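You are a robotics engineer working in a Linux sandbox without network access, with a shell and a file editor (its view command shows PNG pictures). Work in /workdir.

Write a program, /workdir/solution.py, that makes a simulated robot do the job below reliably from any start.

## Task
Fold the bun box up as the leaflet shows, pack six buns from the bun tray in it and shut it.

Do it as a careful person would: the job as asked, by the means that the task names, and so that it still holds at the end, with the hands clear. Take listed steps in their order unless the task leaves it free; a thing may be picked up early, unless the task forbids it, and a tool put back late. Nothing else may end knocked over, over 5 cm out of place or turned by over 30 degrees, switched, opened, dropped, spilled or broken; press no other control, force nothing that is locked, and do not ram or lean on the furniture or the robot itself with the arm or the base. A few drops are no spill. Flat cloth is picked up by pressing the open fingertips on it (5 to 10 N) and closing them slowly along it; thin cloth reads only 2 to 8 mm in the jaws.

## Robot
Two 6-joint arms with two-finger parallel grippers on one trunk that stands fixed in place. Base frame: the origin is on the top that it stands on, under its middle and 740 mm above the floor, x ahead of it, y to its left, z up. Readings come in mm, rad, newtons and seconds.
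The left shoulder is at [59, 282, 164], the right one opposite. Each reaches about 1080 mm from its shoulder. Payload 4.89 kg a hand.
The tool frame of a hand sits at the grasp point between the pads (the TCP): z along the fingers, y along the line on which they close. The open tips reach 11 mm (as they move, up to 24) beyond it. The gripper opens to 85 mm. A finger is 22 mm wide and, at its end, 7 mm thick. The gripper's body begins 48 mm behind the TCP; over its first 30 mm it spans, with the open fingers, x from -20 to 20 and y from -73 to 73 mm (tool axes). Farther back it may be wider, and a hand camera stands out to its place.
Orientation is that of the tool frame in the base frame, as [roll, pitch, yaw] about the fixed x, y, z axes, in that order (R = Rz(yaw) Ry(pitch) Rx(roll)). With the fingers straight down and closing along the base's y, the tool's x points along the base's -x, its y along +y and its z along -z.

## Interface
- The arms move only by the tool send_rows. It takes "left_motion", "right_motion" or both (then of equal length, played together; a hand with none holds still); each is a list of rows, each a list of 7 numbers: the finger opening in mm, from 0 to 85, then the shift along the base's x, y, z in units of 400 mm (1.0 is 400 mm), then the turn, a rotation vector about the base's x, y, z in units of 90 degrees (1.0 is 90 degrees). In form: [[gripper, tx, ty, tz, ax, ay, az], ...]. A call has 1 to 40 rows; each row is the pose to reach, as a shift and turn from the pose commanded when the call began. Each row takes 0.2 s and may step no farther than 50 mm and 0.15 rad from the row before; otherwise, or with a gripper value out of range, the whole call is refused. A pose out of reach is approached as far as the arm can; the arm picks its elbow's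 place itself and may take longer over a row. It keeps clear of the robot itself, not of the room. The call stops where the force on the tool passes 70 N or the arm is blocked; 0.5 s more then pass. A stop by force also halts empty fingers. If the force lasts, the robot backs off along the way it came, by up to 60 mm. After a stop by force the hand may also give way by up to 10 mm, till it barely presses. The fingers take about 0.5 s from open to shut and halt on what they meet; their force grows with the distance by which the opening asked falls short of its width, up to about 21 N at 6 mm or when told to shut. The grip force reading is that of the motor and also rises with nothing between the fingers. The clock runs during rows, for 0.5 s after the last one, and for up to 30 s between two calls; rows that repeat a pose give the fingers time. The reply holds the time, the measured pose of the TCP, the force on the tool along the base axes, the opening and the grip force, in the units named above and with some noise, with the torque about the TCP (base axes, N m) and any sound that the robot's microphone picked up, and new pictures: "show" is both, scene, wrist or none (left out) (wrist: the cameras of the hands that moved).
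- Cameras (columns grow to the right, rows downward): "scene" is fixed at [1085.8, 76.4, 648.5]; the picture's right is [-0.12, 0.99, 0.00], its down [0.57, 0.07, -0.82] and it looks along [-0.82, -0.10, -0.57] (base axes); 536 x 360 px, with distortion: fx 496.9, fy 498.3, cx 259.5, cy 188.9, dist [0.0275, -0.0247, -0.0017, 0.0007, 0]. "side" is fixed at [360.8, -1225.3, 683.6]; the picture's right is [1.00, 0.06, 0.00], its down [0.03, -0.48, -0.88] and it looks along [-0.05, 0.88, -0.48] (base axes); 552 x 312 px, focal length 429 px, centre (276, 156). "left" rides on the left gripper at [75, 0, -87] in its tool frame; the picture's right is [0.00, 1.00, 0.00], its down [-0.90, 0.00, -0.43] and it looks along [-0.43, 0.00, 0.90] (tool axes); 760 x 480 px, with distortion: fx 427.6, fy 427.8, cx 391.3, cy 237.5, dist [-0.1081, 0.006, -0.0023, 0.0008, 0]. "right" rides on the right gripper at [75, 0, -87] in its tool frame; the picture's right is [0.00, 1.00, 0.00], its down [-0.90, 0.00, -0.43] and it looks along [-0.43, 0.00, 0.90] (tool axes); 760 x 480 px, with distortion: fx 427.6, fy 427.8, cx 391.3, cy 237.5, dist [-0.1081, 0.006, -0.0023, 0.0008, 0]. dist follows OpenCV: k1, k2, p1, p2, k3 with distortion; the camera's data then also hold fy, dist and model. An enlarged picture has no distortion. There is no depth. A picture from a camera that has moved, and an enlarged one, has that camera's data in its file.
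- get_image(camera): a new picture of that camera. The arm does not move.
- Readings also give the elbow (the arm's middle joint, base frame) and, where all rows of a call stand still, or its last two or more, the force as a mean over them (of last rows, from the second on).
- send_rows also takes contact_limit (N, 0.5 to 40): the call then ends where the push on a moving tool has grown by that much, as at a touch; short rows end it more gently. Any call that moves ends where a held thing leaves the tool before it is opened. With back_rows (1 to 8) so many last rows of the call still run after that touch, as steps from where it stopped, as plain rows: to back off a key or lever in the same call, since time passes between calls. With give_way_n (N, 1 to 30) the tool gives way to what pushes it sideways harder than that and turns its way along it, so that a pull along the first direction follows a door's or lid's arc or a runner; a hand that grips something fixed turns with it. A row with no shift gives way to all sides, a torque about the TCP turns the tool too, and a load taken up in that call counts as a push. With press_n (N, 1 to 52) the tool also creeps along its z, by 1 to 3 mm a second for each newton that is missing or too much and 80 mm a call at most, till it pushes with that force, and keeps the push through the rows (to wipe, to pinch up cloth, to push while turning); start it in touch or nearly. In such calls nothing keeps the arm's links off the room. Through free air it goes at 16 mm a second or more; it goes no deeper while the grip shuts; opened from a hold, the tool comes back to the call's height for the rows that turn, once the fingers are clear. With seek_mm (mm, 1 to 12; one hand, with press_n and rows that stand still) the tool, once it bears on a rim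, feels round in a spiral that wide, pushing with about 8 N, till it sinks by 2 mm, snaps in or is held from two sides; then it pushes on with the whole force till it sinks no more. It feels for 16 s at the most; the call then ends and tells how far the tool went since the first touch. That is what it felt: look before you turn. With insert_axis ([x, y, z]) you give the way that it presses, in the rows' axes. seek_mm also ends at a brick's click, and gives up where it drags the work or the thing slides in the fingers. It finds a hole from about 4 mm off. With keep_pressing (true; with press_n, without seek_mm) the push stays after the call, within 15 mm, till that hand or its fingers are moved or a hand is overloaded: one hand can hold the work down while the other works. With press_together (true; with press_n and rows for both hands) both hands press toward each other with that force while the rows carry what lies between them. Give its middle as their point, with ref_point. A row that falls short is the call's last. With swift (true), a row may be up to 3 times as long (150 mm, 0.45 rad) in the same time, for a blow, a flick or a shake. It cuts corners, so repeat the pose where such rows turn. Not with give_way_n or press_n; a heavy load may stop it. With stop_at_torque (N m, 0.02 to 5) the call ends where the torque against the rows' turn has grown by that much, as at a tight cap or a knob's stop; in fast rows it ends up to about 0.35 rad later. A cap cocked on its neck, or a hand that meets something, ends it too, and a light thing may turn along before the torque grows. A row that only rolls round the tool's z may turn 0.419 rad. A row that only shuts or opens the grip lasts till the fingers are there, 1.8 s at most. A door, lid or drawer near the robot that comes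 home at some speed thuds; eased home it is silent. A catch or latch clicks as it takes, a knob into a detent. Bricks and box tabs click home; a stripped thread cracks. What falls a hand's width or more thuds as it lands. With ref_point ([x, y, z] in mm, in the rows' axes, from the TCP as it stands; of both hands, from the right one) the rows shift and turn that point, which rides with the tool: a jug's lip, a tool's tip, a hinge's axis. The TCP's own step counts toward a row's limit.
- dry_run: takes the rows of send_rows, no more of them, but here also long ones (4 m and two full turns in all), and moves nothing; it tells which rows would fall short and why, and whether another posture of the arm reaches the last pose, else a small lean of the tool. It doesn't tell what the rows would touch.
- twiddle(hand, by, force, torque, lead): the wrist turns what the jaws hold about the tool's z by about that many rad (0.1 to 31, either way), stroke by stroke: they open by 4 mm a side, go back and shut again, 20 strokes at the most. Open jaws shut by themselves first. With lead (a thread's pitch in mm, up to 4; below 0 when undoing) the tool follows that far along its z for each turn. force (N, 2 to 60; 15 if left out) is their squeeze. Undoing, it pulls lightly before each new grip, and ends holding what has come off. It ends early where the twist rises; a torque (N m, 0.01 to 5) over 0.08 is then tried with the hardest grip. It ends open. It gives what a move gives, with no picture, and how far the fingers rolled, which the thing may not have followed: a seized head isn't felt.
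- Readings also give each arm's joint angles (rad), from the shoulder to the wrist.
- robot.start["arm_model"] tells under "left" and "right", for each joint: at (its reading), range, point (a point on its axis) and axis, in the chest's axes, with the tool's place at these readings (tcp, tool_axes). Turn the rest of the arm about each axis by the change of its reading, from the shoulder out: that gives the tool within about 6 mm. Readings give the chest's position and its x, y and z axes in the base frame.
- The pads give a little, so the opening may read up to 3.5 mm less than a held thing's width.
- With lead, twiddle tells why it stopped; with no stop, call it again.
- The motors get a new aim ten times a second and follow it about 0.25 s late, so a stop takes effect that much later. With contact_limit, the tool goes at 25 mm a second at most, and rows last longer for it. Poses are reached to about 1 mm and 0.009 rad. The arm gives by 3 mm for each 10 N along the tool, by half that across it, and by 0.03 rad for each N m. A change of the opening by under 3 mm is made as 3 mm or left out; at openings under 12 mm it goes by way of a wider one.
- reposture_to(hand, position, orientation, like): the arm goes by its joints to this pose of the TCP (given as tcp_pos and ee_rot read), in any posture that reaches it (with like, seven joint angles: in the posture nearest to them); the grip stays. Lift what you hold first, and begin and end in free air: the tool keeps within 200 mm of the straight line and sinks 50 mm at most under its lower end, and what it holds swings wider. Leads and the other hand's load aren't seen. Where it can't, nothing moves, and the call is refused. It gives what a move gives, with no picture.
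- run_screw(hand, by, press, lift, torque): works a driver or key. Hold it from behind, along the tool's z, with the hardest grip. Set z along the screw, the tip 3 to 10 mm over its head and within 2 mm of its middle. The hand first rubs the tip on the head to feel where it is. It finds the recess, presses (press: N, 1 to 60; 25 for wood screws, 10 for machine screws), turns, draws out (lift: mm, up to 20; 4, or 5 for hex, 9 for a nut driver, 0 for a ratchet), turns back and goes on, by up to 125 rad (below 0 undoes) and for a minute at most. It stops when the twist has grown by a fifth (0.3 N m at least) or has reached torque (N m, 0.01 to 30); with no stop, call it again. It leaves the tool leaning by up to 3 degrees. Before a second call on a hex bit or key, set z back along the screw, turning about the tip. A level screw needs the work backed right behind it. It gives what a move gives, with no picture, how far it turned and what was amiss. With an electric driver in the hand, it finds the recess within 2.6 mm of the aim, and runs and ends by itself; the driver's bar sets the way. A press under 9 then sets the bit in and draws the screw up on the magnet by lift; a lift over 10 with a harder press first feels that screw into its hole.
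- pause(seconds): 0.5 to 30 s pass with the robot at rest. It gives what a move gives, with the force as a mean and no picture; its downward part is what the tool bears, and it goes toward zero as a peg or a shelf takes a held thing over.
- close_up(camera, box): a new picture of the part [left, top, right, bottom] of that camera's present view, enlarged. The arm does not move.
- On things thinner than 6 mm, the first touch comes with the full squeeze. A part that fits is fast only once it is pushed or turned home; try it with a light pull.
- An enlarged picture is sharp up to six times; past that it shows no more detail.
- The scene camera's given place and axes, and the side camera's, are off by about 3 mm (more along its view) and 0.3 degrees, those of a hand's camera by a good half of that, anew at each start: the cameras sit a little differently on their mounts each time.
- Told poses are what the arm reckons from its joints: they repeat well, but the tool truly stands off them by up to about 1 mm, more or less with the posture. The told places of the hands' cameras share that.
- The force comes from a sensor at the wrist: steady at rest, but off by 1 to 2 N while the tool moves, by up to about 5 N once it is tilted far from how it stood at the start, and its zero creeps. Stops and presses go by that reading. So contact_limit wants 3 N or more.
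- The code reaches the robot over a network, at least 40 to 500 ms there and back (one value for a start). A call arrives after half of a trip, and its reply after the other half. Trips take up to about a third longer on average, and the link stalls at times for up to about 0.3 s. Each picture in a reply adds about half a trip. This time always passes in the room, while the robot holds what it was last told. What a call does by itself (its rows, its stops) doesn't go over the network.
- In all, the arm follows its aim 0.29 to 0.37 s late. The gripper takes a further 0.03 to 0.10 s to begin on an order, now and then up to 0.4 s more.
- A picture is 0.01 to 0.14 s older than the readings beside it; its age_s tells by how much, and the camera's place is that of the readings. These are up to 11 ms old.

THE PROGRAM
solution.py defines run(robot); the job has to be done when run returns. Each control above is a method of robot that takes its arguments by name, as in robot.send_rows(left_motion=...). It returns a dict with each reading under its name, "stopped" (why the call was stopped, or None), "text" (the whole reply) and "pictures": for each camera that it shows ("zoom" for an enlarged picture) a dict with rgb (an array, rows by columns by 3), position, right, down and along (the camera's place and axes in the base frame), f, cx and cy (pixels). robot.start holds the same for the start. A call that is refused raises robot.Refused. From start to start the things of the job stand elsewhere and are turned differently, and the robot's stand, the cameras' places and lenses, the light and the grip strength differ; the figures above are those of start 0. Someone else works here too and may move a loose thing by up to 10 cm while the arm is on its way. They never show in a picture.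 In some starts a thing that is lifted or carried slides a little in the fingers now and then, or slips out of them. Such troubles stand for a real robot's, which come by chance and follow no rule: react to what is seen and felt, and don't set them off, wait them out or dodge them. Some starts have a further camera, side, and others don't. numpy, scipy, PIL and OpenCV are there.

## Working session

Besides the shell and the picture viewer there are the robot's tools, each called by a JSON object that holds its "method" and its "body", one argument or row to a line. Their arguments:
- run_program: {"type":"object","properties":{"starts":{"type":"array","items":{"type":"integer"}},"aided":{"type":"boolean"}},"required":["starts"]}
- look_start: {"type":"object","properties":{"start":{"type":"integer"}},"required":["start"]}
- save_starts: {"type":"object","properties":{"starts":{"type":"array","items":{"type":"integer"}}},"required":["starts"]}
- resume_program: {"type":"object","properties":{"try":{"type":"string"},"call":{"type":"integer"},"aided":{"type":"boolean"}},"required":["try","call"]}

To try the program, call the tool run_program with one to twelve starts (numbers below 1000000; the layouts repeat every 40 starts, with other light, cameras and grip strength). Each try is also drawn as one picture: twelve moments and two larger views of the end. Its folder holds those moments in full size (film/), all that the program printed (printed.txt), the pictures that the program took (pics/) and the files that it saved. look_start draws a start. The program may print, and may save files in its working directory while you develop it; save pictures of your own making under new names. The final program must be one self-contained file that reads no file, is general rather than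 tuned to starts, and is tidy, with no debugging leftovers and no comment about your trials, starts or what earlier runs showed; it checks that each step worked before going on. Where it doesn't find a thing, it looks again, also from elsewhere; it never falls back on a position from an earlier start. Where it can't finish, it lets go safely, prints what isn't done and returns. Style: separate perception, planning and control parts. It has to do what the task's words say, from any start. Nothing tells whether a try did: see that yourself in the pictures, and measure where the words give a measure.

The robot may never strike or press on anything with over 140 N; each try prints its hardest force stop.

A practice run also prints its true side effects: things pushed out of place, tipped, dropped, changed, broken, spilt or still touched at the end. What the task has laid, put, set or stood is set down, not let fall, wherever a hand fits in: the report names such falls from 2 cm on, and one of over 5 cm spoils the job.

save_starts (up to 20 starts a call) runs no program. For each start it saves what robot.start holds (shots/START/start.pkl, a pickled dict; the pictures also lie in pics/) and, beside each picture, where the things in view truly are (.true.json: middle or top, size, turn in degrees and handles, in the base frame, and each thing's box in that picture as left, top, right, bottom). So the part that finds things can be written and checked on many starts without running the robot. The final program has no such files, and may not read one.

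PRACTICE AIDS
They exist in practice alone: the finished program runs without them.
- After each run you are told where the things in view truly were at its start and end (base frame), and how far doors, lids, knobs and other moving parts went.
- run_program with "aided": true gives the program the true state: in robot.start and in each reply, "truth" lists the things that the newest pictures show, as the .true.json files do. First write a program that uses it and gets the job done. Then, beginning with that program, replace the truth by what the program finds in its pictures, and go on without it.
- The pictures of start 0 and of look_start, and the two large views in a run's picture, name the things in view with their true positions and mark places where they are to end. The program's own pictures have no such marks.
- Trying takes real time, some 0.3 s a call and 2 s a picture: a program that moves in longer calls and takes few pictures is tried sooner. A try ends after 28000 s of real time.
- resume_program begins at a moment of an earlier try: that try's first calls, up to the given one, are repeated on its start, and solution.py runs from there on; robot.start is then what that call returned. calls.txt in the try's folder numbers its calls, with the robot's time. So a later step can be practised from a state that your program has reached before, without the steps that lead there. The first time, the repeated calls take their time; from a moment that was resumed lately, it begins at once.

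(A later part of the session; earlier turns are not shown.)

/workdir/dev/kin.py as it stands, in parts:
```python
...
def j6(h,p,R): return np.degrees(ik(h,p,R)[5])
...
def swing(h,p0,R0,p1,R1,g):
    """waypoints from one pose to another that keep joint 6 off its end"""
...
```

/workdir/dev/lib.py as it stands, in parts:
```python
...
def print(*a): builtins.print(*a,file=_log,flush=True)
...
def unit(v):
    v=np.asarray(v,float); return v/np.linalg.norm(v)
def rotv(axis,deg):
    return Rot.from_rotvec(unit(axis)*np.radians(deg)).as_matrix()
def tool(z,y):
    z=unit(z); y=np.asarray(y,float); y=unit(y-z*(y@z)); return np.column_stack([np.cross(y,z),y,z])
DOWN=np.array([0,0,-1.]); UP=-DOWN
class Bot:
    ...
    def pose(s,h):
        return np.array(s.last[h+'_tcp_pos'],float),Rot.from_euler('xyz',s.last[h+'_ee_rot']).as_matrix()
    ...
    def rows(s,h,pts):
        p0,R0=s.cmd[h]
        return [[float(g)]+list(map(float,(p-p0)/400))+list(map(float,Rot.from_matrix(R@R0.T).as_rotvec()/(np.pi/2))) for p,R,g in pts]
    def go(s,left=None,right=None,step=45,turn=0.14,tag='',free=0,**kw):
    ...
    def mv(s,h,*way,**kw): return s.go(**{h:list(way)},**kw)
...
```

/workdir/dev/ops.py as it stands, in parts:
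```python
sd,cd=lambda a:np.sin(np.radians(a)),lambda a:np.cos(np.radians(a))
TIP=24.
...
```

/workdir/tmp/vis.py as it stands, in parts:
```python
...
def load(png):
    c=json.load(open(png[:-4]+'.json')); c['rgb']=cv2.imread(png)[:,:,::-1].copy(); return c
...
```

```bash
cd /workdir
cat tmp/lay.py; cat tmp/vis.py
```

```text
import json,glob,numpy as np,cv2,pickle
def layout(i):
    T={};B=[]
    for f in sorted(glob.glob(f'shots/{i}/pics/*.true.json')):
        for t in json.load(open(f))['things']:
            if t['name']=='bun':
                if not any(np.linalg.norm(np.array(t['centre'])-b)<5 for b in B): B.append(np.array(t['centre']))
            else: T[t['name']]=t
    return T,B
HALF=[(0,-182),(96,-182),(101,-125),(101,-129),(149,-129),(150,0),(149,129),(99,129),(95,131),(139,179),(139,240),(95,257),(90,263),(80,306),(0,306)]
OUT=np.array(HALF+[(-x,y) for x,y in HALF[::-1]],float)
if __name__=='__main__':
    import sys;sys.path.insert(0,'tmp');import vis
    tiles=[]
    for i in range(40):
        T,B=layout(i);b=T['bun box']
        s=0.25;xr=(-300,900);yr=(-750,650)
        ims=[]
        for cam in('scene','side','left','right'):
            try:c=vis.load(f'shots/{i}/pics/000_{cam}.png')
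            except Exception as e: continue
            ims.append(vis.rect(c,np.zeros(3),np.array([1.,0,0]),np.array([0,1.,0]),xr,yr,s))
        im=ims[0]
        for k in ims[1:]:
            m=im.sum(2)==0; im[m]=k[m]
        px=lambda p:np.int32(np.c_[(p[:,0]-xr[0])*s,(yr[1]-p[:,1])*s])
        a=np.radians(b['yaw']);R=np.array([[np.cos(a),-np.sin(a)],[np.sin(a),np.cos(a)]])
        cv2.polylines(im,[px(OUT@R.T+b['centre'][:2])],True,(0,0,255))
        for q in B: cv2.circle(im,tuple(map(int,px(q[None])[0])),6,(0,255,255))
        for q,r in(((60,420),75),((60,-420),75),((0,0),45)): cv2.circle(im,tuple(map(int,px(np.array([q]))[0])),int(r*s),(255,0,0))
        cv2.putText(im,str(i),(4,16),0,.6,(0,255,0),2)
        tiles.append(im)
        print(i,b['centre'][:2],b['yaw'],np.round(np.mean(B,0)[:2]) if B else None,len(B),[k for k in T if not k.startswith('bun box')])
    for k in range(2):
        cv2.imwrite(f'tmp/lay{k}.png',np.vstack([np.hstack(tiles[k*20+r*5:k*20+r*5+5]) for r in range(4)]))
import json, cv2, numpy as np
def load(png):
    c=json.load(open(png[:-4]+'.json')); c['rgb']=cv2.imread(png)[:,:,::-1].copy(); return c
def project(c,P):
    P=np.asarray(P,float)-c['position']
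    x,y,z=P@np.array(c['right']),P@np.array(c['down']),P@np.array(c['along'])
    z=np.where(z>1,z,np.nan)
    x=x/z;y=y/z
    if c.get('dist'):
        k1,k2,p1,p2,k3=c['dist'];r=x*x+y*y
        r=np.where(r<1.8,r,np.nan)
        f=1+k1*r+k2*r*r+k3*r**3
        x,y=x*f+2*p1*x*y+p2*(r+2*x*x),y*f+p1*(r+2*y*y)+2*p2*x*y
    return np.stack([c['f']*x+c['cx'],c.get('fy',c['f'])*y+c['cy']],-1)
def rect(c,o,ex,ey,xr,yr,s):
    X,Y=np.meshgrid(np.arange(xr[0],xr[1],1/s),np.arange(yr[1],yr[0],-1/s))
    uv=np.nan_to_num(project(c,o+X[...,None]*ex+Y[...,None]*ey),nan=-10).astype(np.float32)
    return cv2.remap(c['rgb'][:,:,::-1].copy(),uv[...,0],uv[...,1],cv2.INTER_CUBIC)
def grid(im,xr,yr,s,d=20):
    for x in range(xr[0],xr[1],10):
        if x%d==0:
            u=int(round((x-xr[0])*s)); cv2.line(im,(u,0),(u,8),(255,0,0)); cv2.putText(im,str(x),(u-12,20),0,.35,(255,0,0))
    for y in range(yr[0],yr[1],10):
        if y%d==0:
            v=int(round((yr[1]-y)*s)); cv2.line(im,(0,v),(8,v),(255,0,0)); cv2.putText(im,str(y),(10,v+4),0,.35,(255,0,0))
    return im
```

View /workdir/tmp/lay0.png

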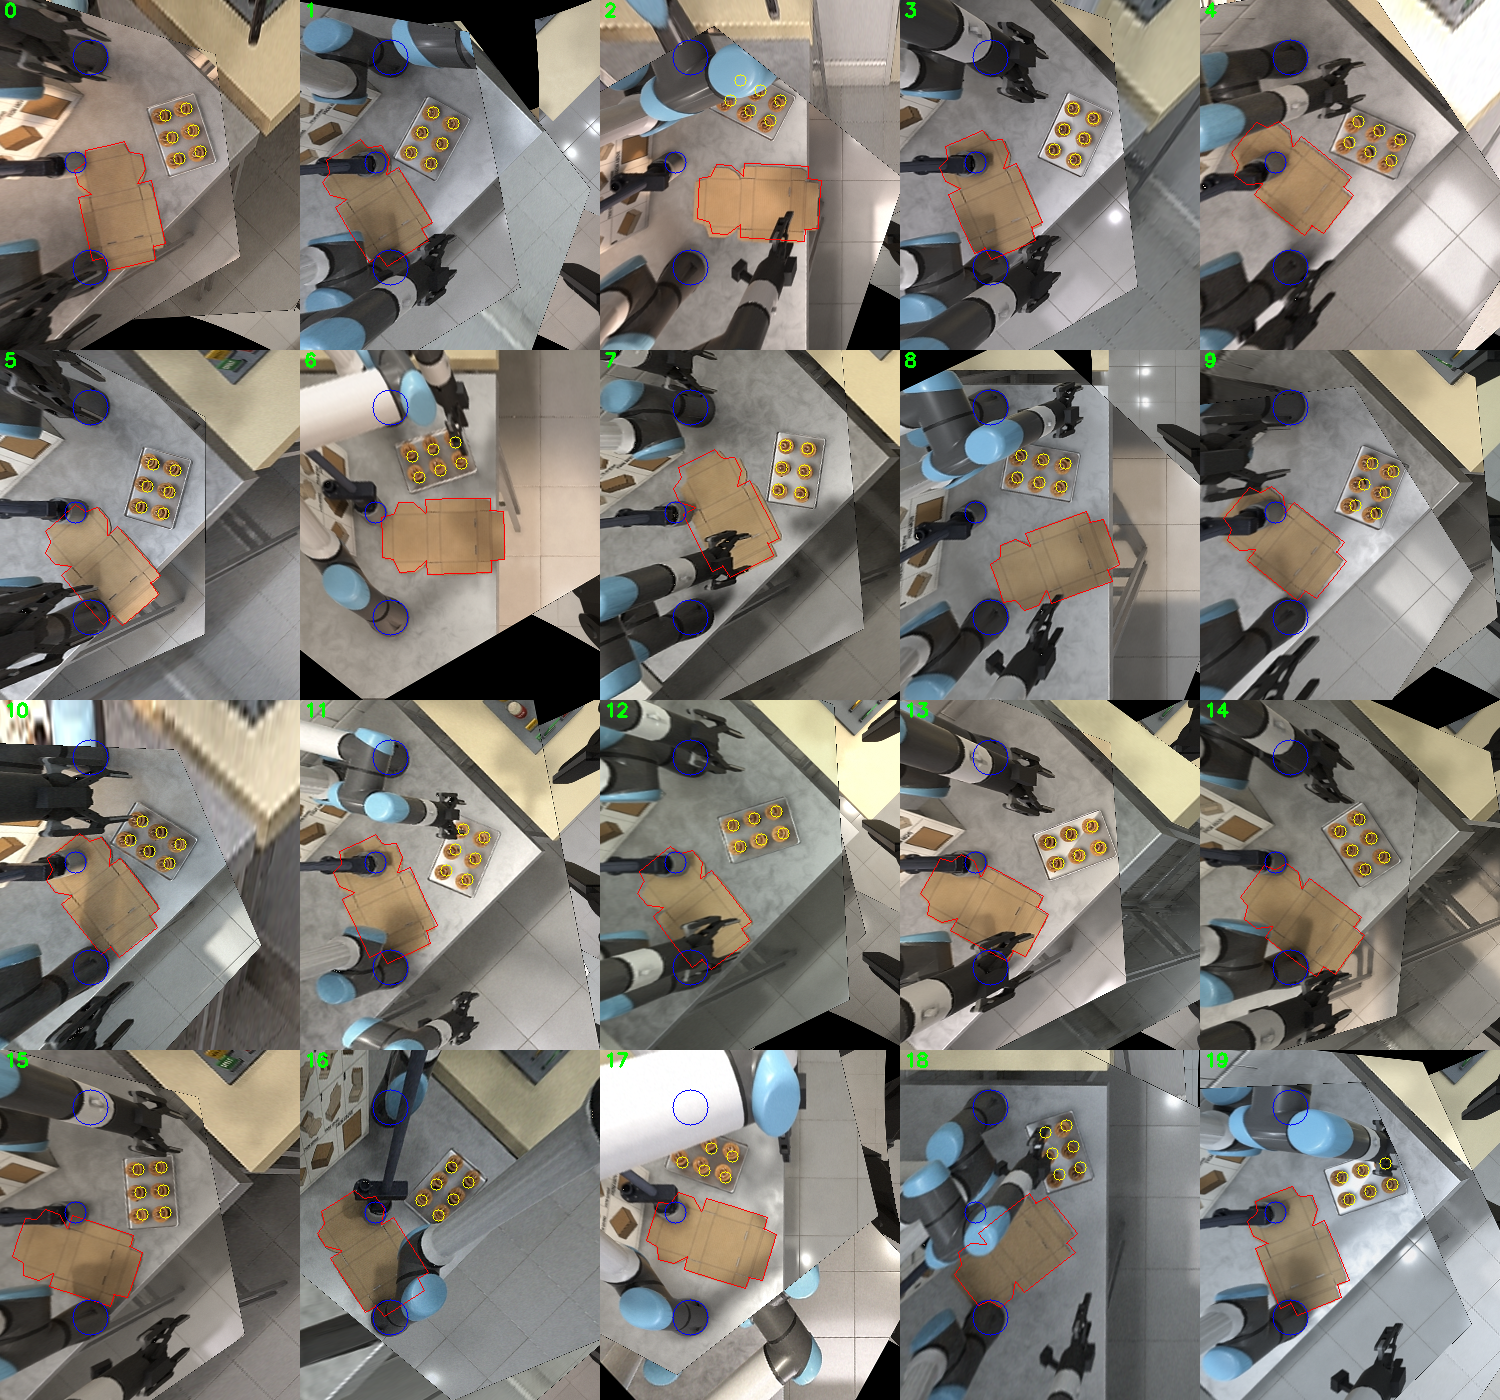

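View /workdir/tmp/lay1.png

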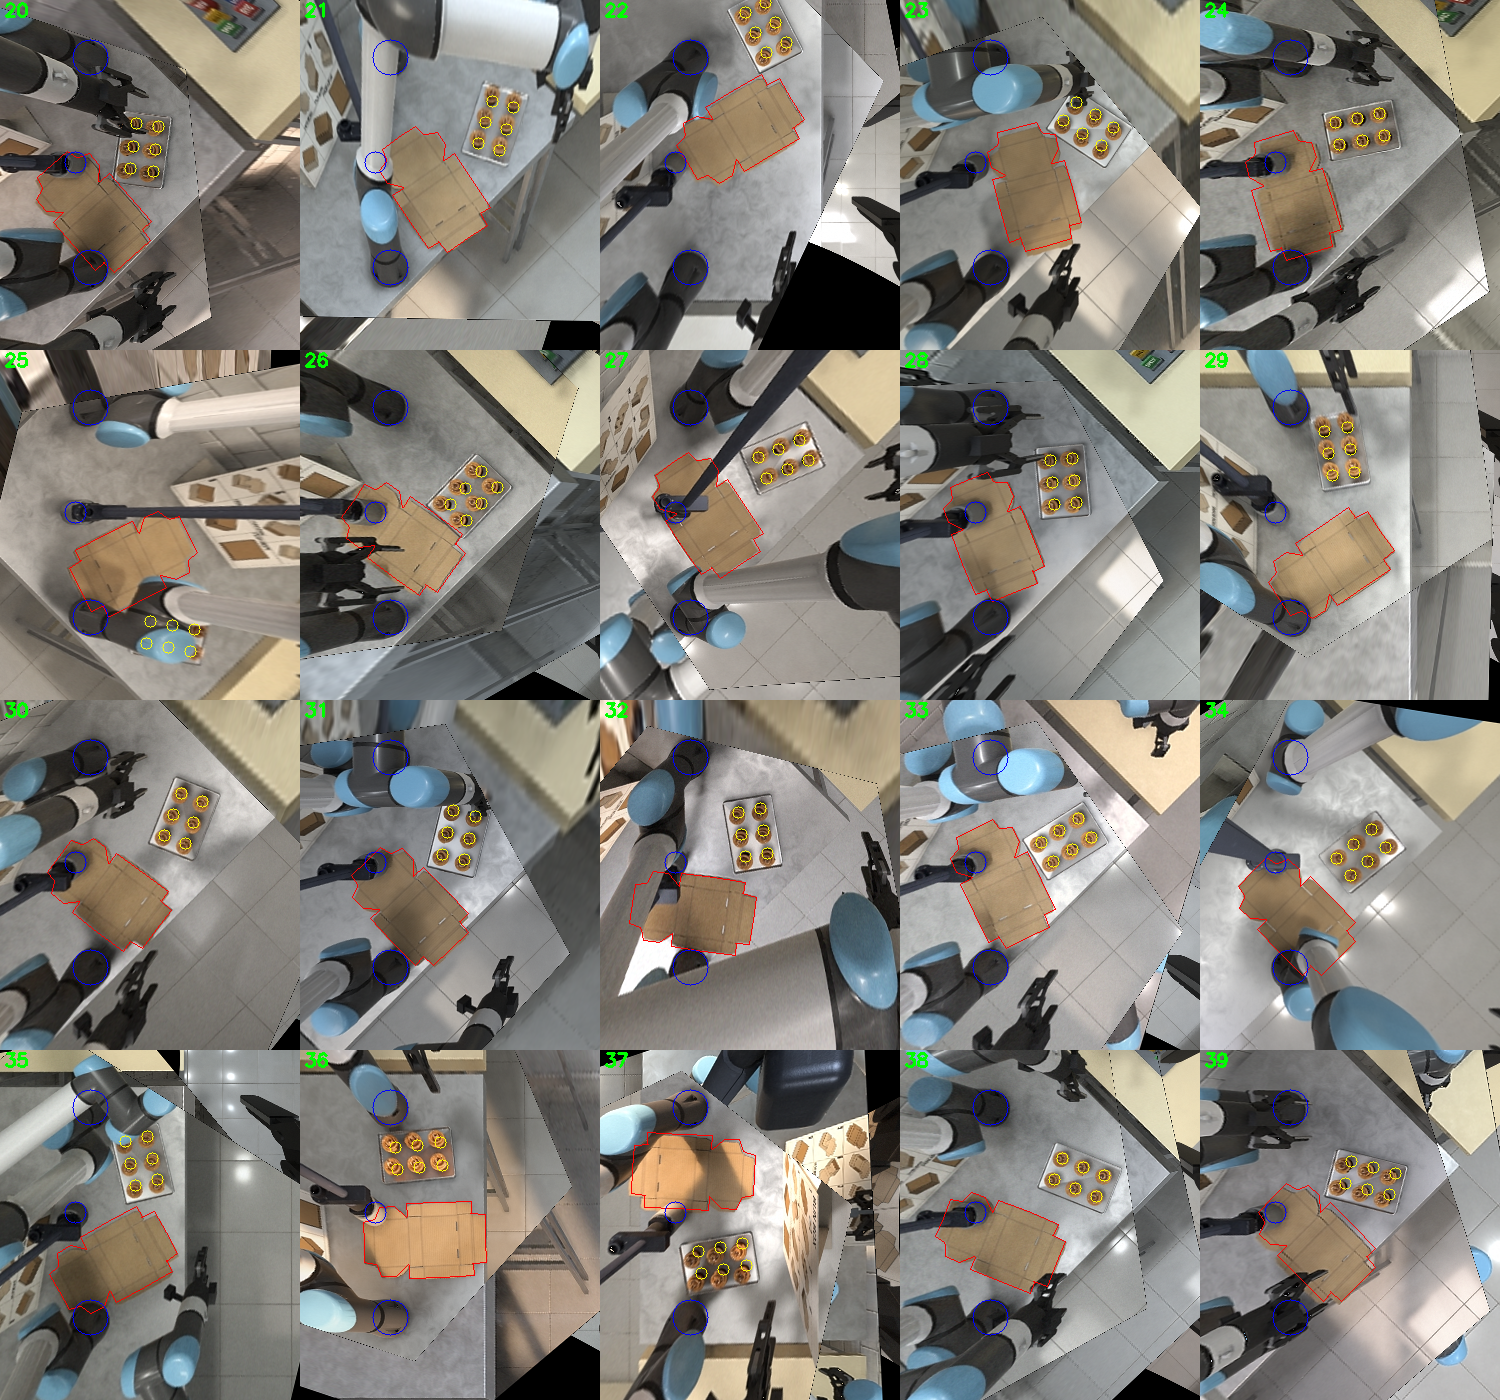

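```bash
cd /workdir; cat tmp/fitcol.py; for e in 7 8 9 10 11 12; do echo "--- e$e"; cat dev/e$e.py; done; python3 tmp/lay.py
```

```text
exec(open('dev/lib.py').read().replace("open('log.txt','w')","__import__('sys').stdout")); exec(open('dev/kin.py').read())
import pickle,re,collections
names='base shoulder upper elbow fore w1 w2 w3 grip finger cam'.split()
def caps(h,p,R):
    q=ik(h,p,R); m=np.array([1,1 if h=='left' else -1,1.]); psi=-q[0]
    e=np.array([np.cos(psi),np.sin(psi),0])*m; n=np.array([-np.sin(psi),np.cos(psi),0])*m
    B=BASE[h]; E=B+425*(e*np.sin(q[1])+UP*np.cos(q[1])); W1=E+392.2*(e*np.sin(q[1]+q[2])+UP*np.cos(q[1]+q[2]))
    z=R[:,2]; W=p-242*z
    return np.array([[B-UP*150,B],[B,B-138*n],[B-138*n,E-138*n],[E-138*n,E-7*n],[E-7*n,W1-7*n],[W1-7*n,W1-133*n],[W1-133*n,W],[W,W+100*z],[W+100*z,p-70*z],[p-50*z,p+10*z],[p-87*z+R[:,0]*75]*2])
def dist(A,B):
    t=np.linspace(0,1,25)[None,:,None]
    a=A[:,:1]+(A[:,1:]-A[:,:1])*t; b=B[:,:1]+(B[:,1:]-B[:,:1])*t
    return np.linalg.norm(a[:,None,:,None]-b[None,:,None],axis=-1).min((2,3))
D=pickle.load(open('runs/025_start6/pair.pkl','rb'))
rad=np.array([62,60,55,58,42,42,42,42,42,22,30.])
ok=[];bad=[];why=collections.Counter()
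for ways,t in D:
    ms=re.findall(r'\(row (\d+): (.*?); short by ([\d.]+)',t)
    k=min([int(m[0]) for m in ms],default=41)
    w=[m[1] for m in ms if int(m[0])==k]; why[(k<=2,tuple(set(w)))]+=1
    f=lambda i:dist(caps('left',*ways['left'][i]),caps('right',*ways['right'][i]))
    if k>2: ok.append(f(k-2))
    if 2<k<41 and 'other arm' in w[0]: bad.append(f(k-1))
print(why)
ok=np.array(ok);bad=np.array(bad)
for X,n in((ok,'ok'),(bad,'bad')):
    G=X-rad[:,None]-rad[None]; g=G.reshape(len(G),-1); r=collections.defaultdict(list)
    for row in g:
        i=row.argmin(); r['-'.join(sorted([names[i//11],names[i%11]]))].append(round(row.min()))
    print(n); [print('  ',k,len(v),np.percentile(v,[0,25,50,75,100])) for k,v in r.items()]
--- e7
def run(robot):
    b=Bot(robot)
    t=truth(robot.start,'bun box'); F=Frame(t['centre'],t['yaw'])
    b.mv('right',(F.P(-170,0,200),))
    holder(b,F,'left',55,0,F.x)
    side(b,F,-1,'right',160,dwell=10)
    F=frame(b)
    lift(b,'left',d=F.x*100)
    holder(b,F,'right',-50,0,-F.x)
    side(b,F,1,'left',160,dwell=10)
    F=frame(b)
    ear(b,F,1,-1,'left',144,a0=-62,stops=(0,60)); lift(b,'left')
    ear(b,F,1,1,'left',144,a0=-62); lift(b,'left',d=F.x*60)
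    lift(b,'right',d=-F.x*100)
    F=frame(b)
    holder(b,F,'left',45,0,F.x)
    ear(b,F,-1,-1,'right',144,a0=-62); lift(b,'right')
    ear(b,F,-1,1,'right',144,a0=-62); lift(b,'right',d=-F.x*80)
    lift(b,'left',d=F.V(60,-150,0))
    F=frame(b)
    holder(b,F,'right',-30,25,F.V(-1,1,0))
    F=frame(b)
    front(b,F,'left')
--- e8
def run(robot):
    b=Bot(robot); h='left'
    F=frame(b); R=b.pose(h)[1]; R=tool(DOWN,F.y*np.sign(R[:,1]@F.y))
    def at(th,r=38,yo=-76.,dz=0,g=None):
        y=-67+r*cd(th)+1.5*sd(th); z=52.5-r*sd(th)+1.5*cd(th); gg=y-yo
        return (F.P(0,(y+yo)/2,z+dz+reach(gg)),R,gg if g is None else g)
    def do(tag,*way):
        for _ in range(4):
            b.mv(h,*way,(None,),step=4,tag=tag,show='scene')
            if not b.last['stopped'] or 'left the tool' not in b.last['stopped']: break
            way=way[-1:]
        angles(b.last)
    do('-5',at(-5,yo=-82))
    do('45',at(5,yo=-82),at(12,39,yo=-81),at(20,40,yo=-79),at(30,42,yo=-77),at(38,43),at(45,44))
    do('62',at(54,46),at(62,48),at(66,50))
    def low(z,g,y=-65): return (F.P(0,y,z+reach(16)),R,g)
    do('low',low(4.5,26,-63.5))
    do('shut',low(4.5,0,-66),(None,),(None,))
    for z,y in((7,-68),(10,-69),(13,-70),(16,-70)):
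        do(f'up{z}',low(z,0,y),(None,),(None,))
        if b.last[h+'_finger_gap']<11: break
    do('down',low(4.5,0,-70.5),(None,),(None,))
    do('open',(None,None,25))
--- e9
def run(robot):
    b=Bot(robot); h='left'
    F=frame(b)
    lift(b,h,z=100); R=b.cmd[h][1]
    travel(b,h,F.P(0,-70.5,60),R,z=100)
    b.mv(h,*[(None,)]*5,press_n=20,tag='seat',show='scene');angles(b.last)
    lift(b,h,d=F.x*150); F=frame(b)
    lift(b,'right')
    drag(b,F,'right',(0,0),Frame(F.o+[50,20,0],F.yaw+15)); F=frame(b)
    lift(b,'right',d=-F.x*100)
    holder(b,F,'left',55,175,F.V(1,-1,0))
    F=frame(b)
    fold(b,'right',F.P(-55,263,0),F.y,43.5,160,-F.x,narrow=False); F=frame(b)
    fold(b,'right',F.P(-95,205,0),-F.x,44,155,-F.x); F=frame(b)
    lift(b,'left',d=F.V(50,-50,0))
    holder(b,F,'right',-50,200,F.V(-1,0,0))
    fold(b,'left',F.P(95,205,0),F.x,44,155,F.x); F=frame(b)
--- e10
def run(robot):
    import re,pickle
    b=Bot(robot)
    b.go(left=[([450,600,250],)],right=[([450,-600,250],)],free=1)
    rng=np.random.default_rng(0); D=[]
    def orient(h,p,j,tilt=np.zeros(3)):
        z=unit(DOWN-tilt); R=tool(z,[0,1,0]); e=j-j6(h,p,R)
        return R@rotv([0,0,1],e*(-1 if h=='left' else 1))
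    def probe(ways):
        r=robot.dry_run(**{h+'_motion':b.rows(h,[(np.array(p,float),R,0) for p,R in w]) for h,w in ways.items()})
        D.append((ways,r['text'])); return r['text']
    for h,sg in(('left',1),('right',-1)):
      for z in(24,150):
        for j in(0,90,-90):
          out=[]
          for y in range(-350,151,50):
            ps=[np.array([450,300*sg,200.])]+[np.array([x,y*sg,z*1.]) for x in np.arange(400,-171,-15)]
            t=probe({h:[(p,orient(h,p,j)) for p in ps]})
            m=re.search(r'row (\d+): (.*?); short by ([\d.]+)',t)
            out.append('-' if not m else f"{ps[int(m[1])-1][0]+float(m[3]):.0f}{'' if 'body' in m[2] else '('+m[2][-12:]+')'}")
          print(h,z,j,out)
    pickle.dump(D,open('body.pkl','wb')); D.clear()
    for k in range(260):
        c=np.array([rng.uniform(170,400),rng.uniform(-170,100),0]); a=rng.uniform(-110,110); d=np.array([sd(a),cd(a),0])
        t=[d*s*rng.choice([0,0,.15,.3])+np.r_[rng.normal(0,.03,2),0] for s in(1,-1)]
        js=rng.uniform(-160,160,2); zs=rng.choice([27,27,27,60,130],2)
        ways={}
        for i,(h,s) in enumerate((('left',1),('right',-1))):
            ps=[np.array([450,300*s,200.])]+[c+d*s*e/2+UP*zs[i] for e in np.arange(240,45,-5)]
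            ways[h]=[(p,orient(h,p,js[i],t[i])) for p in ps]
        tx=probe(ways)
        if k<4: print(tx[:500])
    pickle.dump(D,open('pair.pkl','wb'))
--- e11
def run(robot):
    b=Bot(robot); h='right'
    b.mv('left',([450,500,250],),free=1)
    def test(g,n,d,dy,step=12,at=(0,0),tilt=0):
        F=frame(b)
        R=pick6(h,F.P(*at,0),[tool(DOWN,F.x),tool(DOWN,-F.x)],F.y)
        if tilt: R=R@rotv([0,1,0],tilt)
        travel(b,h,F.P(*at,7-24+reach(g)+abs(tilt)*.2),R,g,z=40)
        b.mv(h,*[(None,)]*4,press_n=n,tag='press')
        p,R=b.cmd[h]; F2=Frame(F.o+np.r_[d,0],F.yaw+dy); T=F2.R@F.R.T
        b.mv(h,(F2.o+T@(p-F.o),T@R),step=step,turn=.07,press_n=n,tag='drag')
        print('   torque',b.last[h+'_ft_torque'])
        lift(b,h,z=40); G=frame(b); print('=====',g,n,d,dy,step,at,tilt,'->',G.o-F.o,G.yaw-F.yaw)
    test(0,10,[60,0],0)
    test(0,4,[-60,0],0)
    test(80,10,[60,0],0)
    test(80,4,[-60,0],0,step=30)
    test(80,25,[60,0],0)
    test(80,10,[0,0],15)
    test(80,10,[-60,0],-15)
    test(0,10,[60,0],0,tilt=15)
    test(0,10,[-140,0],0)
    test(0,10,[0,60],0)
--- e12
def run(robot):
    b=Bot(robot)
    F=frame(b)
    lift(b,'right',d=F.V(-100,-100,0))
    carry(b,F,'left',Frame([405,-58],86)); F=frame(b)
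    holder(b,F,'left',50,170,F.V(1,-1,0))
    F=frame(b)
    fold(b,'right',F.P(-55,263,0),F.y,43.5,160,-F.x,narrow=False); F=frame(b)
    fold(b,'right',F.P(-95,205,0),-F.x,44,155,-F.x); F=frame(b)
    lift(b,'left')
    holder(b,F,'left',40,-15,F.V(1,-1,0)); F=frame(b)
    back(b,F,'right',-50)
    lift(b,'right',z=230); lift(b,'left',z=150); look(b)
0 [188.0, -233.0] 13.0 [431. 116.] 6 ['bun tray']
1 [35.0, -210.0] 32.0 [229.  99.] 6 ['spelt name plate']
2 [398.0, -159.0] 87.0 [322. 248.] 6 []
3 [81.0, -184.0] 24.0 [397. 115.] 6 ['bun tray']
4 [113.0, -94.0] 51.0 [399.  86.] 6 ['spelt name plate', 'wheat name plate', 'rye starter jar', 'bun tray', 'wheat starter jar', 'parts board', 'barley name plate']
5 [143.0, -253.0] 41.0 [334.  94.] 6 ['bun tray']
6 [335.0, -95.0] 91.0 [248. 211.] 6 []
7 [225.0, -55.0] 27.0 [472. 174.] 6 ['bun tray']
8 [376.0, -179.0] 110.0 [266. 167.] 6 []
9 [84.0, -156.0] 51.0 [398.  97.] 6 ['bun tray']
10 [143.0, -176.0] 38.0 [323.  81.] 6 ['bun tray', 'spelt name plate']
11 [60.0, -200.0] 25.0 [361.  34.] 6 ['bun tray']
12 [109.0, -226.0] 38.0 [332. 134.] 6 ['spelt name plate', 'wheat name plate', 'bun tray', 'rye starter jar']
13 [89.0, -204.0] 61.0 [403.  72.] 6 ['bun tray']
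14 [153.0, -260.0] 53.0 [349.  73.] 6 ['bun tray']
15 [67.0, -194.0] 72.0 [308.  86.] 6 ['spelt name plate', 'wheat name plate', 'bun tray']
16 [18.0, -211.0] 33.0 [280.  84.] 6 ['bun tray']
17 [204.0, -125.0] 73.0 [145. 198.] 5 []
18 [207.0, -122.0] 128.0 [351. 251.] 6 ['bun tray']
19 [110.0, -208.0] 22.0 [369. 125.] 6 ['bun tray']
20 [110.0, -238.0] 41.0 [279.  60.] 6 ['bun tray']
21 [267.0, -155.0] 34.0 [484. 147.] 6 ['bun tray']
22 [311.0, 159.0] 121.0 [362. 540.] 6 ['rye starter jar', 'wheat name plate', 'spelt name plate', 'wheat starter jar', 'parts board']
23 [248.0, -155.0] 15.0 [454. 155.] 6 ['bun tray']
24 [85.0, -190.0] 17.0 [339. 134.] 6 ['spelt name plate', 'wheat name plate', 'rye starter jar', 'rye name plate', 'barley name plate', 'parts board', 'spelt starter jar', 'wheat starter jar']
25 [183.0, -227.0] -63.0 [ 382. -495.] 6 ['bun tray']
26 [160.0, -134.0] 54.0 [394.  66.] 6 ['spelt name plate', 'wheat name plate', 'rye starter jar', 'rye name plate']
27 [159.0, -59.0] 34.0 [432. 213.] 6 ['bun tray', 'wheat name plate']
28 [91.0, -153.0] 22.0 [354. 125.] 6 ['spelt name plate', 'wheat name plate', 'bun tray', 'rye starter jar']
29 [272.0, -176.0] 124.0 [259. 243.] 6 ['bun tray']
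30 [181.0, -159.0] 53.0 [434. 177.] 6 ['bun tray', 'rye starter jar']
31 [178.0, -215.0] 44.0 [335. 109.] 6 ['bun tray', 'spelt name plate', 'wheat name plate', 'rye starter jar']
32 [133.0, -208.0] 82.0 [311. 119.] 6 ['spelt name plate', 'wheat name plate']
33 [131.0, -138.0] 26.0 [364.  90.] 6 ['spelt name plate', 'wheat name plate', 'rye starter jar', 'rye name plate', 'barley name plate', 'parts board']
34 [126.0, -254.0] 45.0 [343.  39.] 6 ['bun tray']
35 [206.0, -168.0] 119.0 [266. 208.] 6 ['bun tray']
36 [262.0, -109.0] 92.0 [174. 225.] 6 []
37 [13.0, 164.0] -93.0 [ 188. -183.] 6 ['wheat starter jar', 'rye starter jar', 'wheat name plate', 'bun tray', 'parts board']
38 [157.0, -137.0] 68.0 [417. 140.] 6 ['wheat name plate', 'rye starter jar', 'wheat starter jar', 'parts board', 'bun tray']
39 [207.0, -158.0] 45.0 [382. 138.] 6 ['bun tray']
```

```bash
cd /workdir; python3 tmp/fitcol.py; python3 - <<'E'
import pickle,numpy as np
for i in range(40):
    s=pickle.load(open(f'shots/{i}/start.pkl','rb'))
    if i==0: print([k for k in s]); print(s['arm_model']['left']); print(s['text'][:1500])
    print(i,np.round(s['left_tcp_pos']),np.round(s['left_ee_rot'],2),np.round(s['left_joint angles'],2) if 'left_joint angles' in s else '',np.round(s['right_tcp_pos']),np.round(s['right_ee_rot'],2),list(s['pictures']))
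E
```

```text
Counter({(False, ()): 191, (True, ("the arm would meet the robot's body",)): 30, (True, ('joint 6 at its end (1 is at the shoulder)',)): 29, (False, ('joint 6 at its end (1 is at the shoulder)',)): 6, (True, ('joint 6 at its end (1 is at the shoulder)', "the arm would meet the robot's body")): 2, (True, ('the arm would meet the other arm',)): 1, (False, ('the arm would meet the other arm',)): 1})
ok
   grip-w3 13 [-33. -26. -12.  -6.  -3.]
   cam-w3 13 [-63. -44. -29.  -6.  11.]
   grip-grip 64 [-34.   -25.   -15.    -8.25 160.  ]
   cam-cam 5 [-43. -33. -26. -21. -18.]
   finger-grip 17 [-14.  -3.   1.   8.  11.]
   cam-finger 5 [-33. -33. -32. -24. -20.]
   cam-grip 32 [-60.  -49.  -35.  -28.5   0. ]
   w2-w3 22 [-60.   -54.75 -41.   -33.25  -6.  ]
   w1-w2 3 [-44.  -37.5 -31.    7.5  46. ]
   grip-w2 6 [-64.   -54.25 -43.   -34.   -28.  ]
   w1-w3 1 [-19. -19. -19. -19. -19.]
   w2-w2 14 [-64.  -48.  -43.5 -36.5 -32. ]
   finger-finger 2 [ 0. 20. 40. 60. 80.]
   w3-w3 1 [-37. -37. -37. -37. -37.]
bad
   w1-w2 1 [42. 42. 42. 42. 42.]
['stopped', 'text', 'clock', 'left_tcp_pos', 'left_ee_rot', 'left_force', 'left_ft_torque', 'left_finger_gap', 'left_finger_force', 'left_joint angles', 'left_elbow', 'right_tcp_pos', 'right_ee_rot', 'right_force', 'right_ft_torque', 'right_finger_gap', 'right_finger_force', 'right_joint angles', 'right_elbow', 'chest position', 'chest axes', 'pictures', 'arm_model']
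{'at': [0.0082, -0.07278, 0.0, 1.83225, 1.76069, 1.57115, 0.00925], 'range': [[-2.96706, 2.96706], [-1.65806, 1.95477], [0.0, 0.0], [0.03491, 2.86234], [-1.15192, 4.76475], [-2.96706, 2.96706], [-3.05433, 3.05433]], 'point': [[60.0, 420.0, 0.0], [58.9, 282.0, 0.0], [58.9, 282.0, 0.0], [29.0, 413.3, 423.9], [414.1, 410.1, 350.4], [413.0, 283.1, 350.4], [513.1, 282.4, 250.5]], 'axis': [[0.0, 0.0, -1.0], [0.0081, 1.0, 0.0], [0.0, 0.0, 0.0], [0.0081, 1.0, 0.0], [-0.0081, -1.0, 0.0], [1.0, -0.0081, 0.0011], [-0.0011, -0.0004, 1.0]], 'slides': [False, False, False, False, False, False, False], 'tcp': [513.3, 282.4, 108.4], 'tool_axes': [[-1.0, -0.0011, -0.0011], [-0.0011, 1.0, 0.0004], [0.0011, 0.0004, -1.0]]}
clock: 0.0
left_tcp_pos: [513.3, 282.4, 272.4]
left_ee_rot: [3.141, 0.002, 3.141]
left_force: [0.0, 0.0, 0.0]
left_ft_torque: [0.0, 0.0, 0.0]
left_finger_gap: 85.3
left_finger_force: 0.1
left_joint angles: [0.009, -0.073, 0.0, 1.833, 1.761, 1.571, 0.009]
left_elbow: [29.0, 413.0, 588.1]
right_tcp_pos: [553.6, -236.3, 314.6]
right_ee_rot: [3.14, 0.0, 3.141]
right_force: [0.0, 0.0, 0.0]
right_ft_torque: [0.0, 0.0, 0.0]
right_finger_gap: 85.3
right_finger_force: 0.0
right_joint angles: [0.099, 0.044, 0.0, 1.609, 1.653, 1.569, 0.099]
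right_elbow: [78.0, -410.8, 588.9]
chest position: [-0.1, 0.2, 164.2]
chest axes: [[1.0, -0.0002, 0.0], [0.0002, 1.0, 0.0], [0.0, 0.0, 1.0]]
0 [513. 282. 272.] [3.14 0.   3.14] [ 0.01 -0.07  0.    1.83  1.76  1.57  0.01] [ 554. -236.  315.] [3.14 0.   3.14] ['scene', 'right', 'left', 'side']
1 [759. 245. 302.] [-3.14  0.    3.14] [0.06 0.53 0.   1.   1.54 1.57 0.06] [ 519. -212.  324.] [ 3.14  0.   -3.14] ['scene', 'right', 'left', 'side']
2 [625. 494. 289.] [3.14 0.   3.14] [-0.37  0.16  0.    1.55  1.7   1.57 -0.37] [560. -40. 240.] [ 3.14  0.   -3.14] ['scene', 'right', 'left', 'side']
3 [513. 229. 334.] [-3.14  0.    3.14] [ 0.12 -0.04  0.    1.65  1.6   1.57  0.12] [ 516. -221.  290.] [-3.14  0.   -3.14] ['scene', 'right', 'left', 'side']
4 [603. 412. 264.] [-3.14  0.   -3.14] [-0.23  0.1   0.    1.68  1.78  1.57 -0.23] [ 545. -135.  294.] [-3.14  0.    3.14] ['scene', 'right', 'left', 'side']
5 [512. 228. 288.] [-3.14 -0.   -3.14] [ 0.12 -0.04  0.    1.76  1.72  1.57  0.13] [ 545. -236.  322.] [-3.14 -0.   -3.14] ['scene', 'right', 'left', 'side']
6 [464. 452. 240.] [-3.14  0.    3.14] [-0.42 -0.23  0.    2.05  1.82  1.57 -0.42] [475.  18. 258.] [3.14 0.   3.14] ['scene', 'right', 'left', 'side']
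7 [498. 450. 339.] [ 3.14 -0.    3.14] [-0.38 -0.18  0.    1.75  1.57  1.57 -0.38] [558. -58. 299.] [3.14 0.   3.14] ['scene', 'right', 'left', 'side']
8 [568. 502. 254.] [ 3.14  0.   -3.14] [-0.42  0.04  0.    1.77  1.81  1.57 -0.42] [558. -56. 333.] [3.14 0.   3.14] ['scene', 'right', 'left', 'side']
9 [473. 302. 329.] [ 3.14  0.   -3.14] [-0.04 -0.2   0.    1.79  1.6   1.57 -0.04] [ 542. -145.  337.] [-3.14  0.   -3.14] ['scene', 'right', 'left', 'side']
10 [575. 259. 280.] [-3.14  0.   -3.14] [0.05 0.09 0.   1.66 1.74 1.57 0.05] [ 562. -235.  268.] [-3.14  0.    3.14] ['scene', 'right', 'left', 'side']
11 [537. 163. 276.] [3.14 0.   3.14] [0.24 0.09 0.   1.66 1.75 1.57 0.24] [ 595. -460.  294.] [3.14 0.   3.14] ['scene', 'right', 'left', 'side']
12 [576. 332. 280.] [ 3.14  0.   -3.14] [-0.09  0.04  0.    1.7   1.74  1.57 -0.09] [ 574. -189.  290.] [ 3.14 -0.    3.14] ['scene', 'right', 'left', 'side']
13 [526. 197. 251.] [-3.14  0.   -3.14] [0.18 0.04 0.   1.77 1.82 1.57 0.18] [ 515. -222.  295.] [-3.14  0.   -3.14] ['scene', 'right', 'left', 'side']
14 [538. 160. 264.] [-3.14  0.    3.14] [0.25 0.1  0.   1.68 1.78 1.57 0.25] [ 561. -399.  299.] [-3.14  0.   -3.14] ['scene', 'right', 'left', 'side']
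15 [643. 250. 236.] [-3.14  0.    3.14] [0.06 0.27 0.   1.55 1.82 1.57 0.06] [ 666. -304.  238.] [3.14 0.   3.14] ['scene', 'right', 'left', 'side']
16 [520. 212. 327.] [ 3.14  0.   -3.14] [ 0.16 -0.01  0.    1.63  1.62  1.57  0.16] [ 632. -335.  316.] [-3.14  0.   -3.14] ['scene', 'right', 'left', 'side']
17 [424. 462. 241.] [3.14 0.   3.14] [-0.49 -0.34  0.    2.12  1.78  1.57 -0.49] [474.  29. 251.] [-3.14  0.   -3.14] ['scene', 'right', 'left', 'side']
18 [430. 480. 274.] [ 3.14 -0.    3.14] [-0.52 -0.33  0.    2.03  1.7   1.57 -0.53] [558. -58. 267.] [-3.14  0.   -3.14] ['scene', 'right', 'left', 'side']
19 [587. 221. 250.] [3.14 0.   3.14] [0.12 0.16 0.   1.65 1.81 1.57 0.12] [ 630. -284.  323.] [-3.14  0.   -3.14] ['scene', 'right', 'left', 'side']
20 [550. 109. 281.] [3.14 0.   3.14] [0.33 0.18 0.   1.54 1.72 1.57 0.33] [ 593. -375.  245.] [ 3.14  0.   -3.14] ['scene', 'right', 'left', 'side']
21 [500. 255. 324.] [-3.14  0.   -3.14] [ 0.07 -0.1   0.    1.72  1.62  1.57  0.07] [ 622. -174.  243.] [3.14 0.   3.14] ['scene', 'right', 'left', 'side']
22 [208. 918. 250.] [-3.14  0.   -3.14] [-1.54  0.05  0.    1.76  1.82  1.57 -1.54] [561.   8. 235.] [ 3.14  0.   -3.14] ['scene', 'right', 'left', 'side']
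23 [576. 378. 268.] [3.14 0.   3.14] [-0.18  0.04  0.    1.74  1.77  1.57 -0.18] [ 545. -134.  284.] [ 3.14  0.   -3.14] ['scene', 'right', 'left', 'side']
24 [691. 354. 241.] [3.14 0.   3.14] [-0.11  0.33  0.    1.46  1.78  1.57 -0.11] [ 653. -282.  241.] [-3.14  0.    3.14] ['scene', 'right', 'left', 'side']
25 [561.  -5. 238.] [3.14 0.   3.14] [0.5  0.38 0.   1.39 1.77 1.57 0.5 ] [ 415. -450.  251.] [ 3.14  0.   -3.14] ['scene', 'right', 'left', 'side']
26 [663. 396. 299.] [-3.14  0.   -3.14] [-0.18  0.23  0.    1.43  1.66  1.57 -0.18] [ 524. -201.  289.] [-3.14  0.    3.14] ['scene', 'right', 'left', 'side']
27 [544. 485. 317.] [-3.14  0.    3.14] [-0.41 -0.05  0.    1.7   1.65  1.57 -0.41] [474.  20. 232.] [ 3.14  0.   -3.14] ['scene', 'right', 'left', 'side']
28 [575. 336. 276.] [ 3.14  0.   -3.14] [-0.1   0.04  0.    1.71  1.75  1.57 -0.1 ] [ 535. -169.  302.] [-3.14  0.   -3.14] ['scene', 'right', 'left', 'side']
29 [550. 582. 254.] [-3.14  0.    3.14] [-0.58  0.04  0.    1.77  1.81  1.57 -0.58] [475.  -3. 292.] [-3.14  0.    3.14] ['scene', 'right', 'left', 'side']
30 [528. 489. 328.] [-3.14  0.    3.14] [-0.43 -0.09  0.    1.7   1.61  1.57 -0.43] [559. -44. 332.] [-3.14  0.    3.14] ['scene', 'right', 'left', 'side']
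31 [562. 291. 251.] [-3.14  0.    3.14] [-0.01  0.05  0.    1.77  1.82  1.57 -0.01] [ 624. -256.  248.] [3.14 0.   3.14] ['scene', 'right', 'left', 'side']
32 [660. 315. 258.] [-3.14  0.   -3.14] [-0.05  0.26  0.    1.5   1.76  1.57 -0.05] [ 542. -146.  312.] [3.14 0.   3.14] ['scene', 'right', 'left', 'side']
33 [632. 384. 263.] [3.14 0.   3.14] [-0.17  0.17  0.    1.6   1.77  1.57 -0.17] [ 529. -188.  329.] [3.14 0.   3.14] ['scene', 'right', 'left', 'side']
34 [639. 103. 247.] [ 3.14  0.   -3.14] [0.3  0.39 0.   1.36 1.75 1.57 0.3 ] [ 503. -425.  318.] [3.14 0.   3.14] ['scene', 'right', 'left', 'side']
35 [517. 614. 248.] [-3.14 -0.   -3.14] [-0.67 -0.    0.    1.83  1.83  1.57 -0.67] [561.   2. 243.] [3.14 0.   3.14] ['scene', 'right', 'left', 'side']
36 [527. 580. 301.] [-3.14  0.    3.14] [-0.6  -0.03  0.    1.72  1.69  1.57 -0.6 ] [466.  91. 342.] [ 3.14  0.   -3.14] ['scene', 'right', 'left', 'side']
37 [472. -50. 247.] [3.14 0.   3.14] [0.63 0.3  0.   1.48 1.78 1.57 0.63] [ 406. -575.  234.] [-3.14  0.    3.14] ['scene', 'right', 'left', 'side']
38 [574. 441. 281.] [3.14 0.   3.14] [-0.3   0.02  0.    1.72  1.74  1.57 -0.3 ] [ 544. -139.  331.] [-3.14  0.   -3.14] ['scene', 'right', 'left', 'side']
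39 [510. 372. 290.] [-3.14  0.   -3.14] [-0.19 -0.13  0.    1.84  1.71  1.57 -0.19] [553. -91. 290.] [-3.14  0.    3.14] ['scene', 'right', 'left', 'side']
```

```bash
cd /workdir; cat > dev/e24.py <<'E'
def run(robot):
    import re,pickle
    b=Bot(robot); t0=time.time()
    rng=np.random.default_rng(int(robot.start['pictures']['scene']['rgb'].sum())); D=[]
    park={'left':np.array([520,480,220.]),'right':np.array([520,-480,220.])}
    def orient(h,p,j,tilt=np.zeros(3)):
        z=unit(DOWN-tilt); R=tool(z,[0,1,0]); e=j-j6(h,p,R)
        return R@rotv([0,0,1],e*(-1 if h=='left' else 1))
    def rt(d):
        t=rng.choice([0,0,.15,.3,.5]); a=np.arctan2(d[1],d[0])+rng.uniform(-1.8,1.8)
        return t*np.array([np.cos(a),np.sin(a),0])
    b.go(**{h:[(park[h],orient(h,park[h],0),0)] for h in park},free=1)
    for it in range(10):
        f,m=(('left','right'),('right','left'))[it%2]; sg=1 if f=='left' else -1
        c=np.array([rng.uniform(180,420),rng.uniform(-200,80)*sg,rng.uniform(75,100)])
        Rf=orient(f,c,rng.uniform(-150,150),rt([0,sg]))
        b.mv(f,*swing(f,*b.cmd[f],c,Rf,0),free=1)
        pf,Rf=b.pose(f); pm,Rm=b.pose(m)
        for k in range(45):
            a=rng.uniform(-115,115); d=np.array([sd(a),-sg*cd(a),0]); n=np.cross(d,UP)
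            tl=rt(d); j=rng.uniform(-150,150); dz=rng.choice([0,0,0,30,60,-30,-60,120]); g=rng.choice([0,0,0,85])
            tgt=pf+n*rng.uniform(-60,60)+UP*dz
            if k>=36:
                tgt=np.array([[0,0,0],[60,420*sg,0],[60,300*sg,0],[60,-420*sg,0]][k%4],float)+rng.uniform(-60,60,3)*[1,1,0]+UP*rng.choice([25,25,60,130])
                d=unit(np.array([rng.uniform(.2,1),-sg*rng.uniform(.3,1)*(1 if k%4<3 else -1),0])); tl=rt(rng.normal(size=2))
                ps=[tgt+d*e for e in np.linspace(380,0,38)]
            else: ps=[tgt+d*e for e in np.linspace(270,0,38)]
            w=[(p,orient(m,p,j,tl),g) for p in ps]
            mid=(ps[0]+pm)/2+np.array([60,0,0])
            w=[(mid,orient(m,mid,j/2,tl/2),g)]+w
            tx=robot.dry_run(**{m+'_motion':b.rows(m,w)})['text']
            D.append((f,pf,Rf,m,w,tx))
            if k<2 and it<2: print(tx[:600])
        b.mv(f,*swing(f,*b.cmd[f],park[f],orient(f,park[f],0),0),free=1)
        pickle.dump(D,open('pair.pkl','wb'))
    print('wall',t0,time.time())
E
./mk dev/lib.py dev/kin.py dev/ops.py dev/ops2.py dev/e24.py
```

```text
(no output)
```

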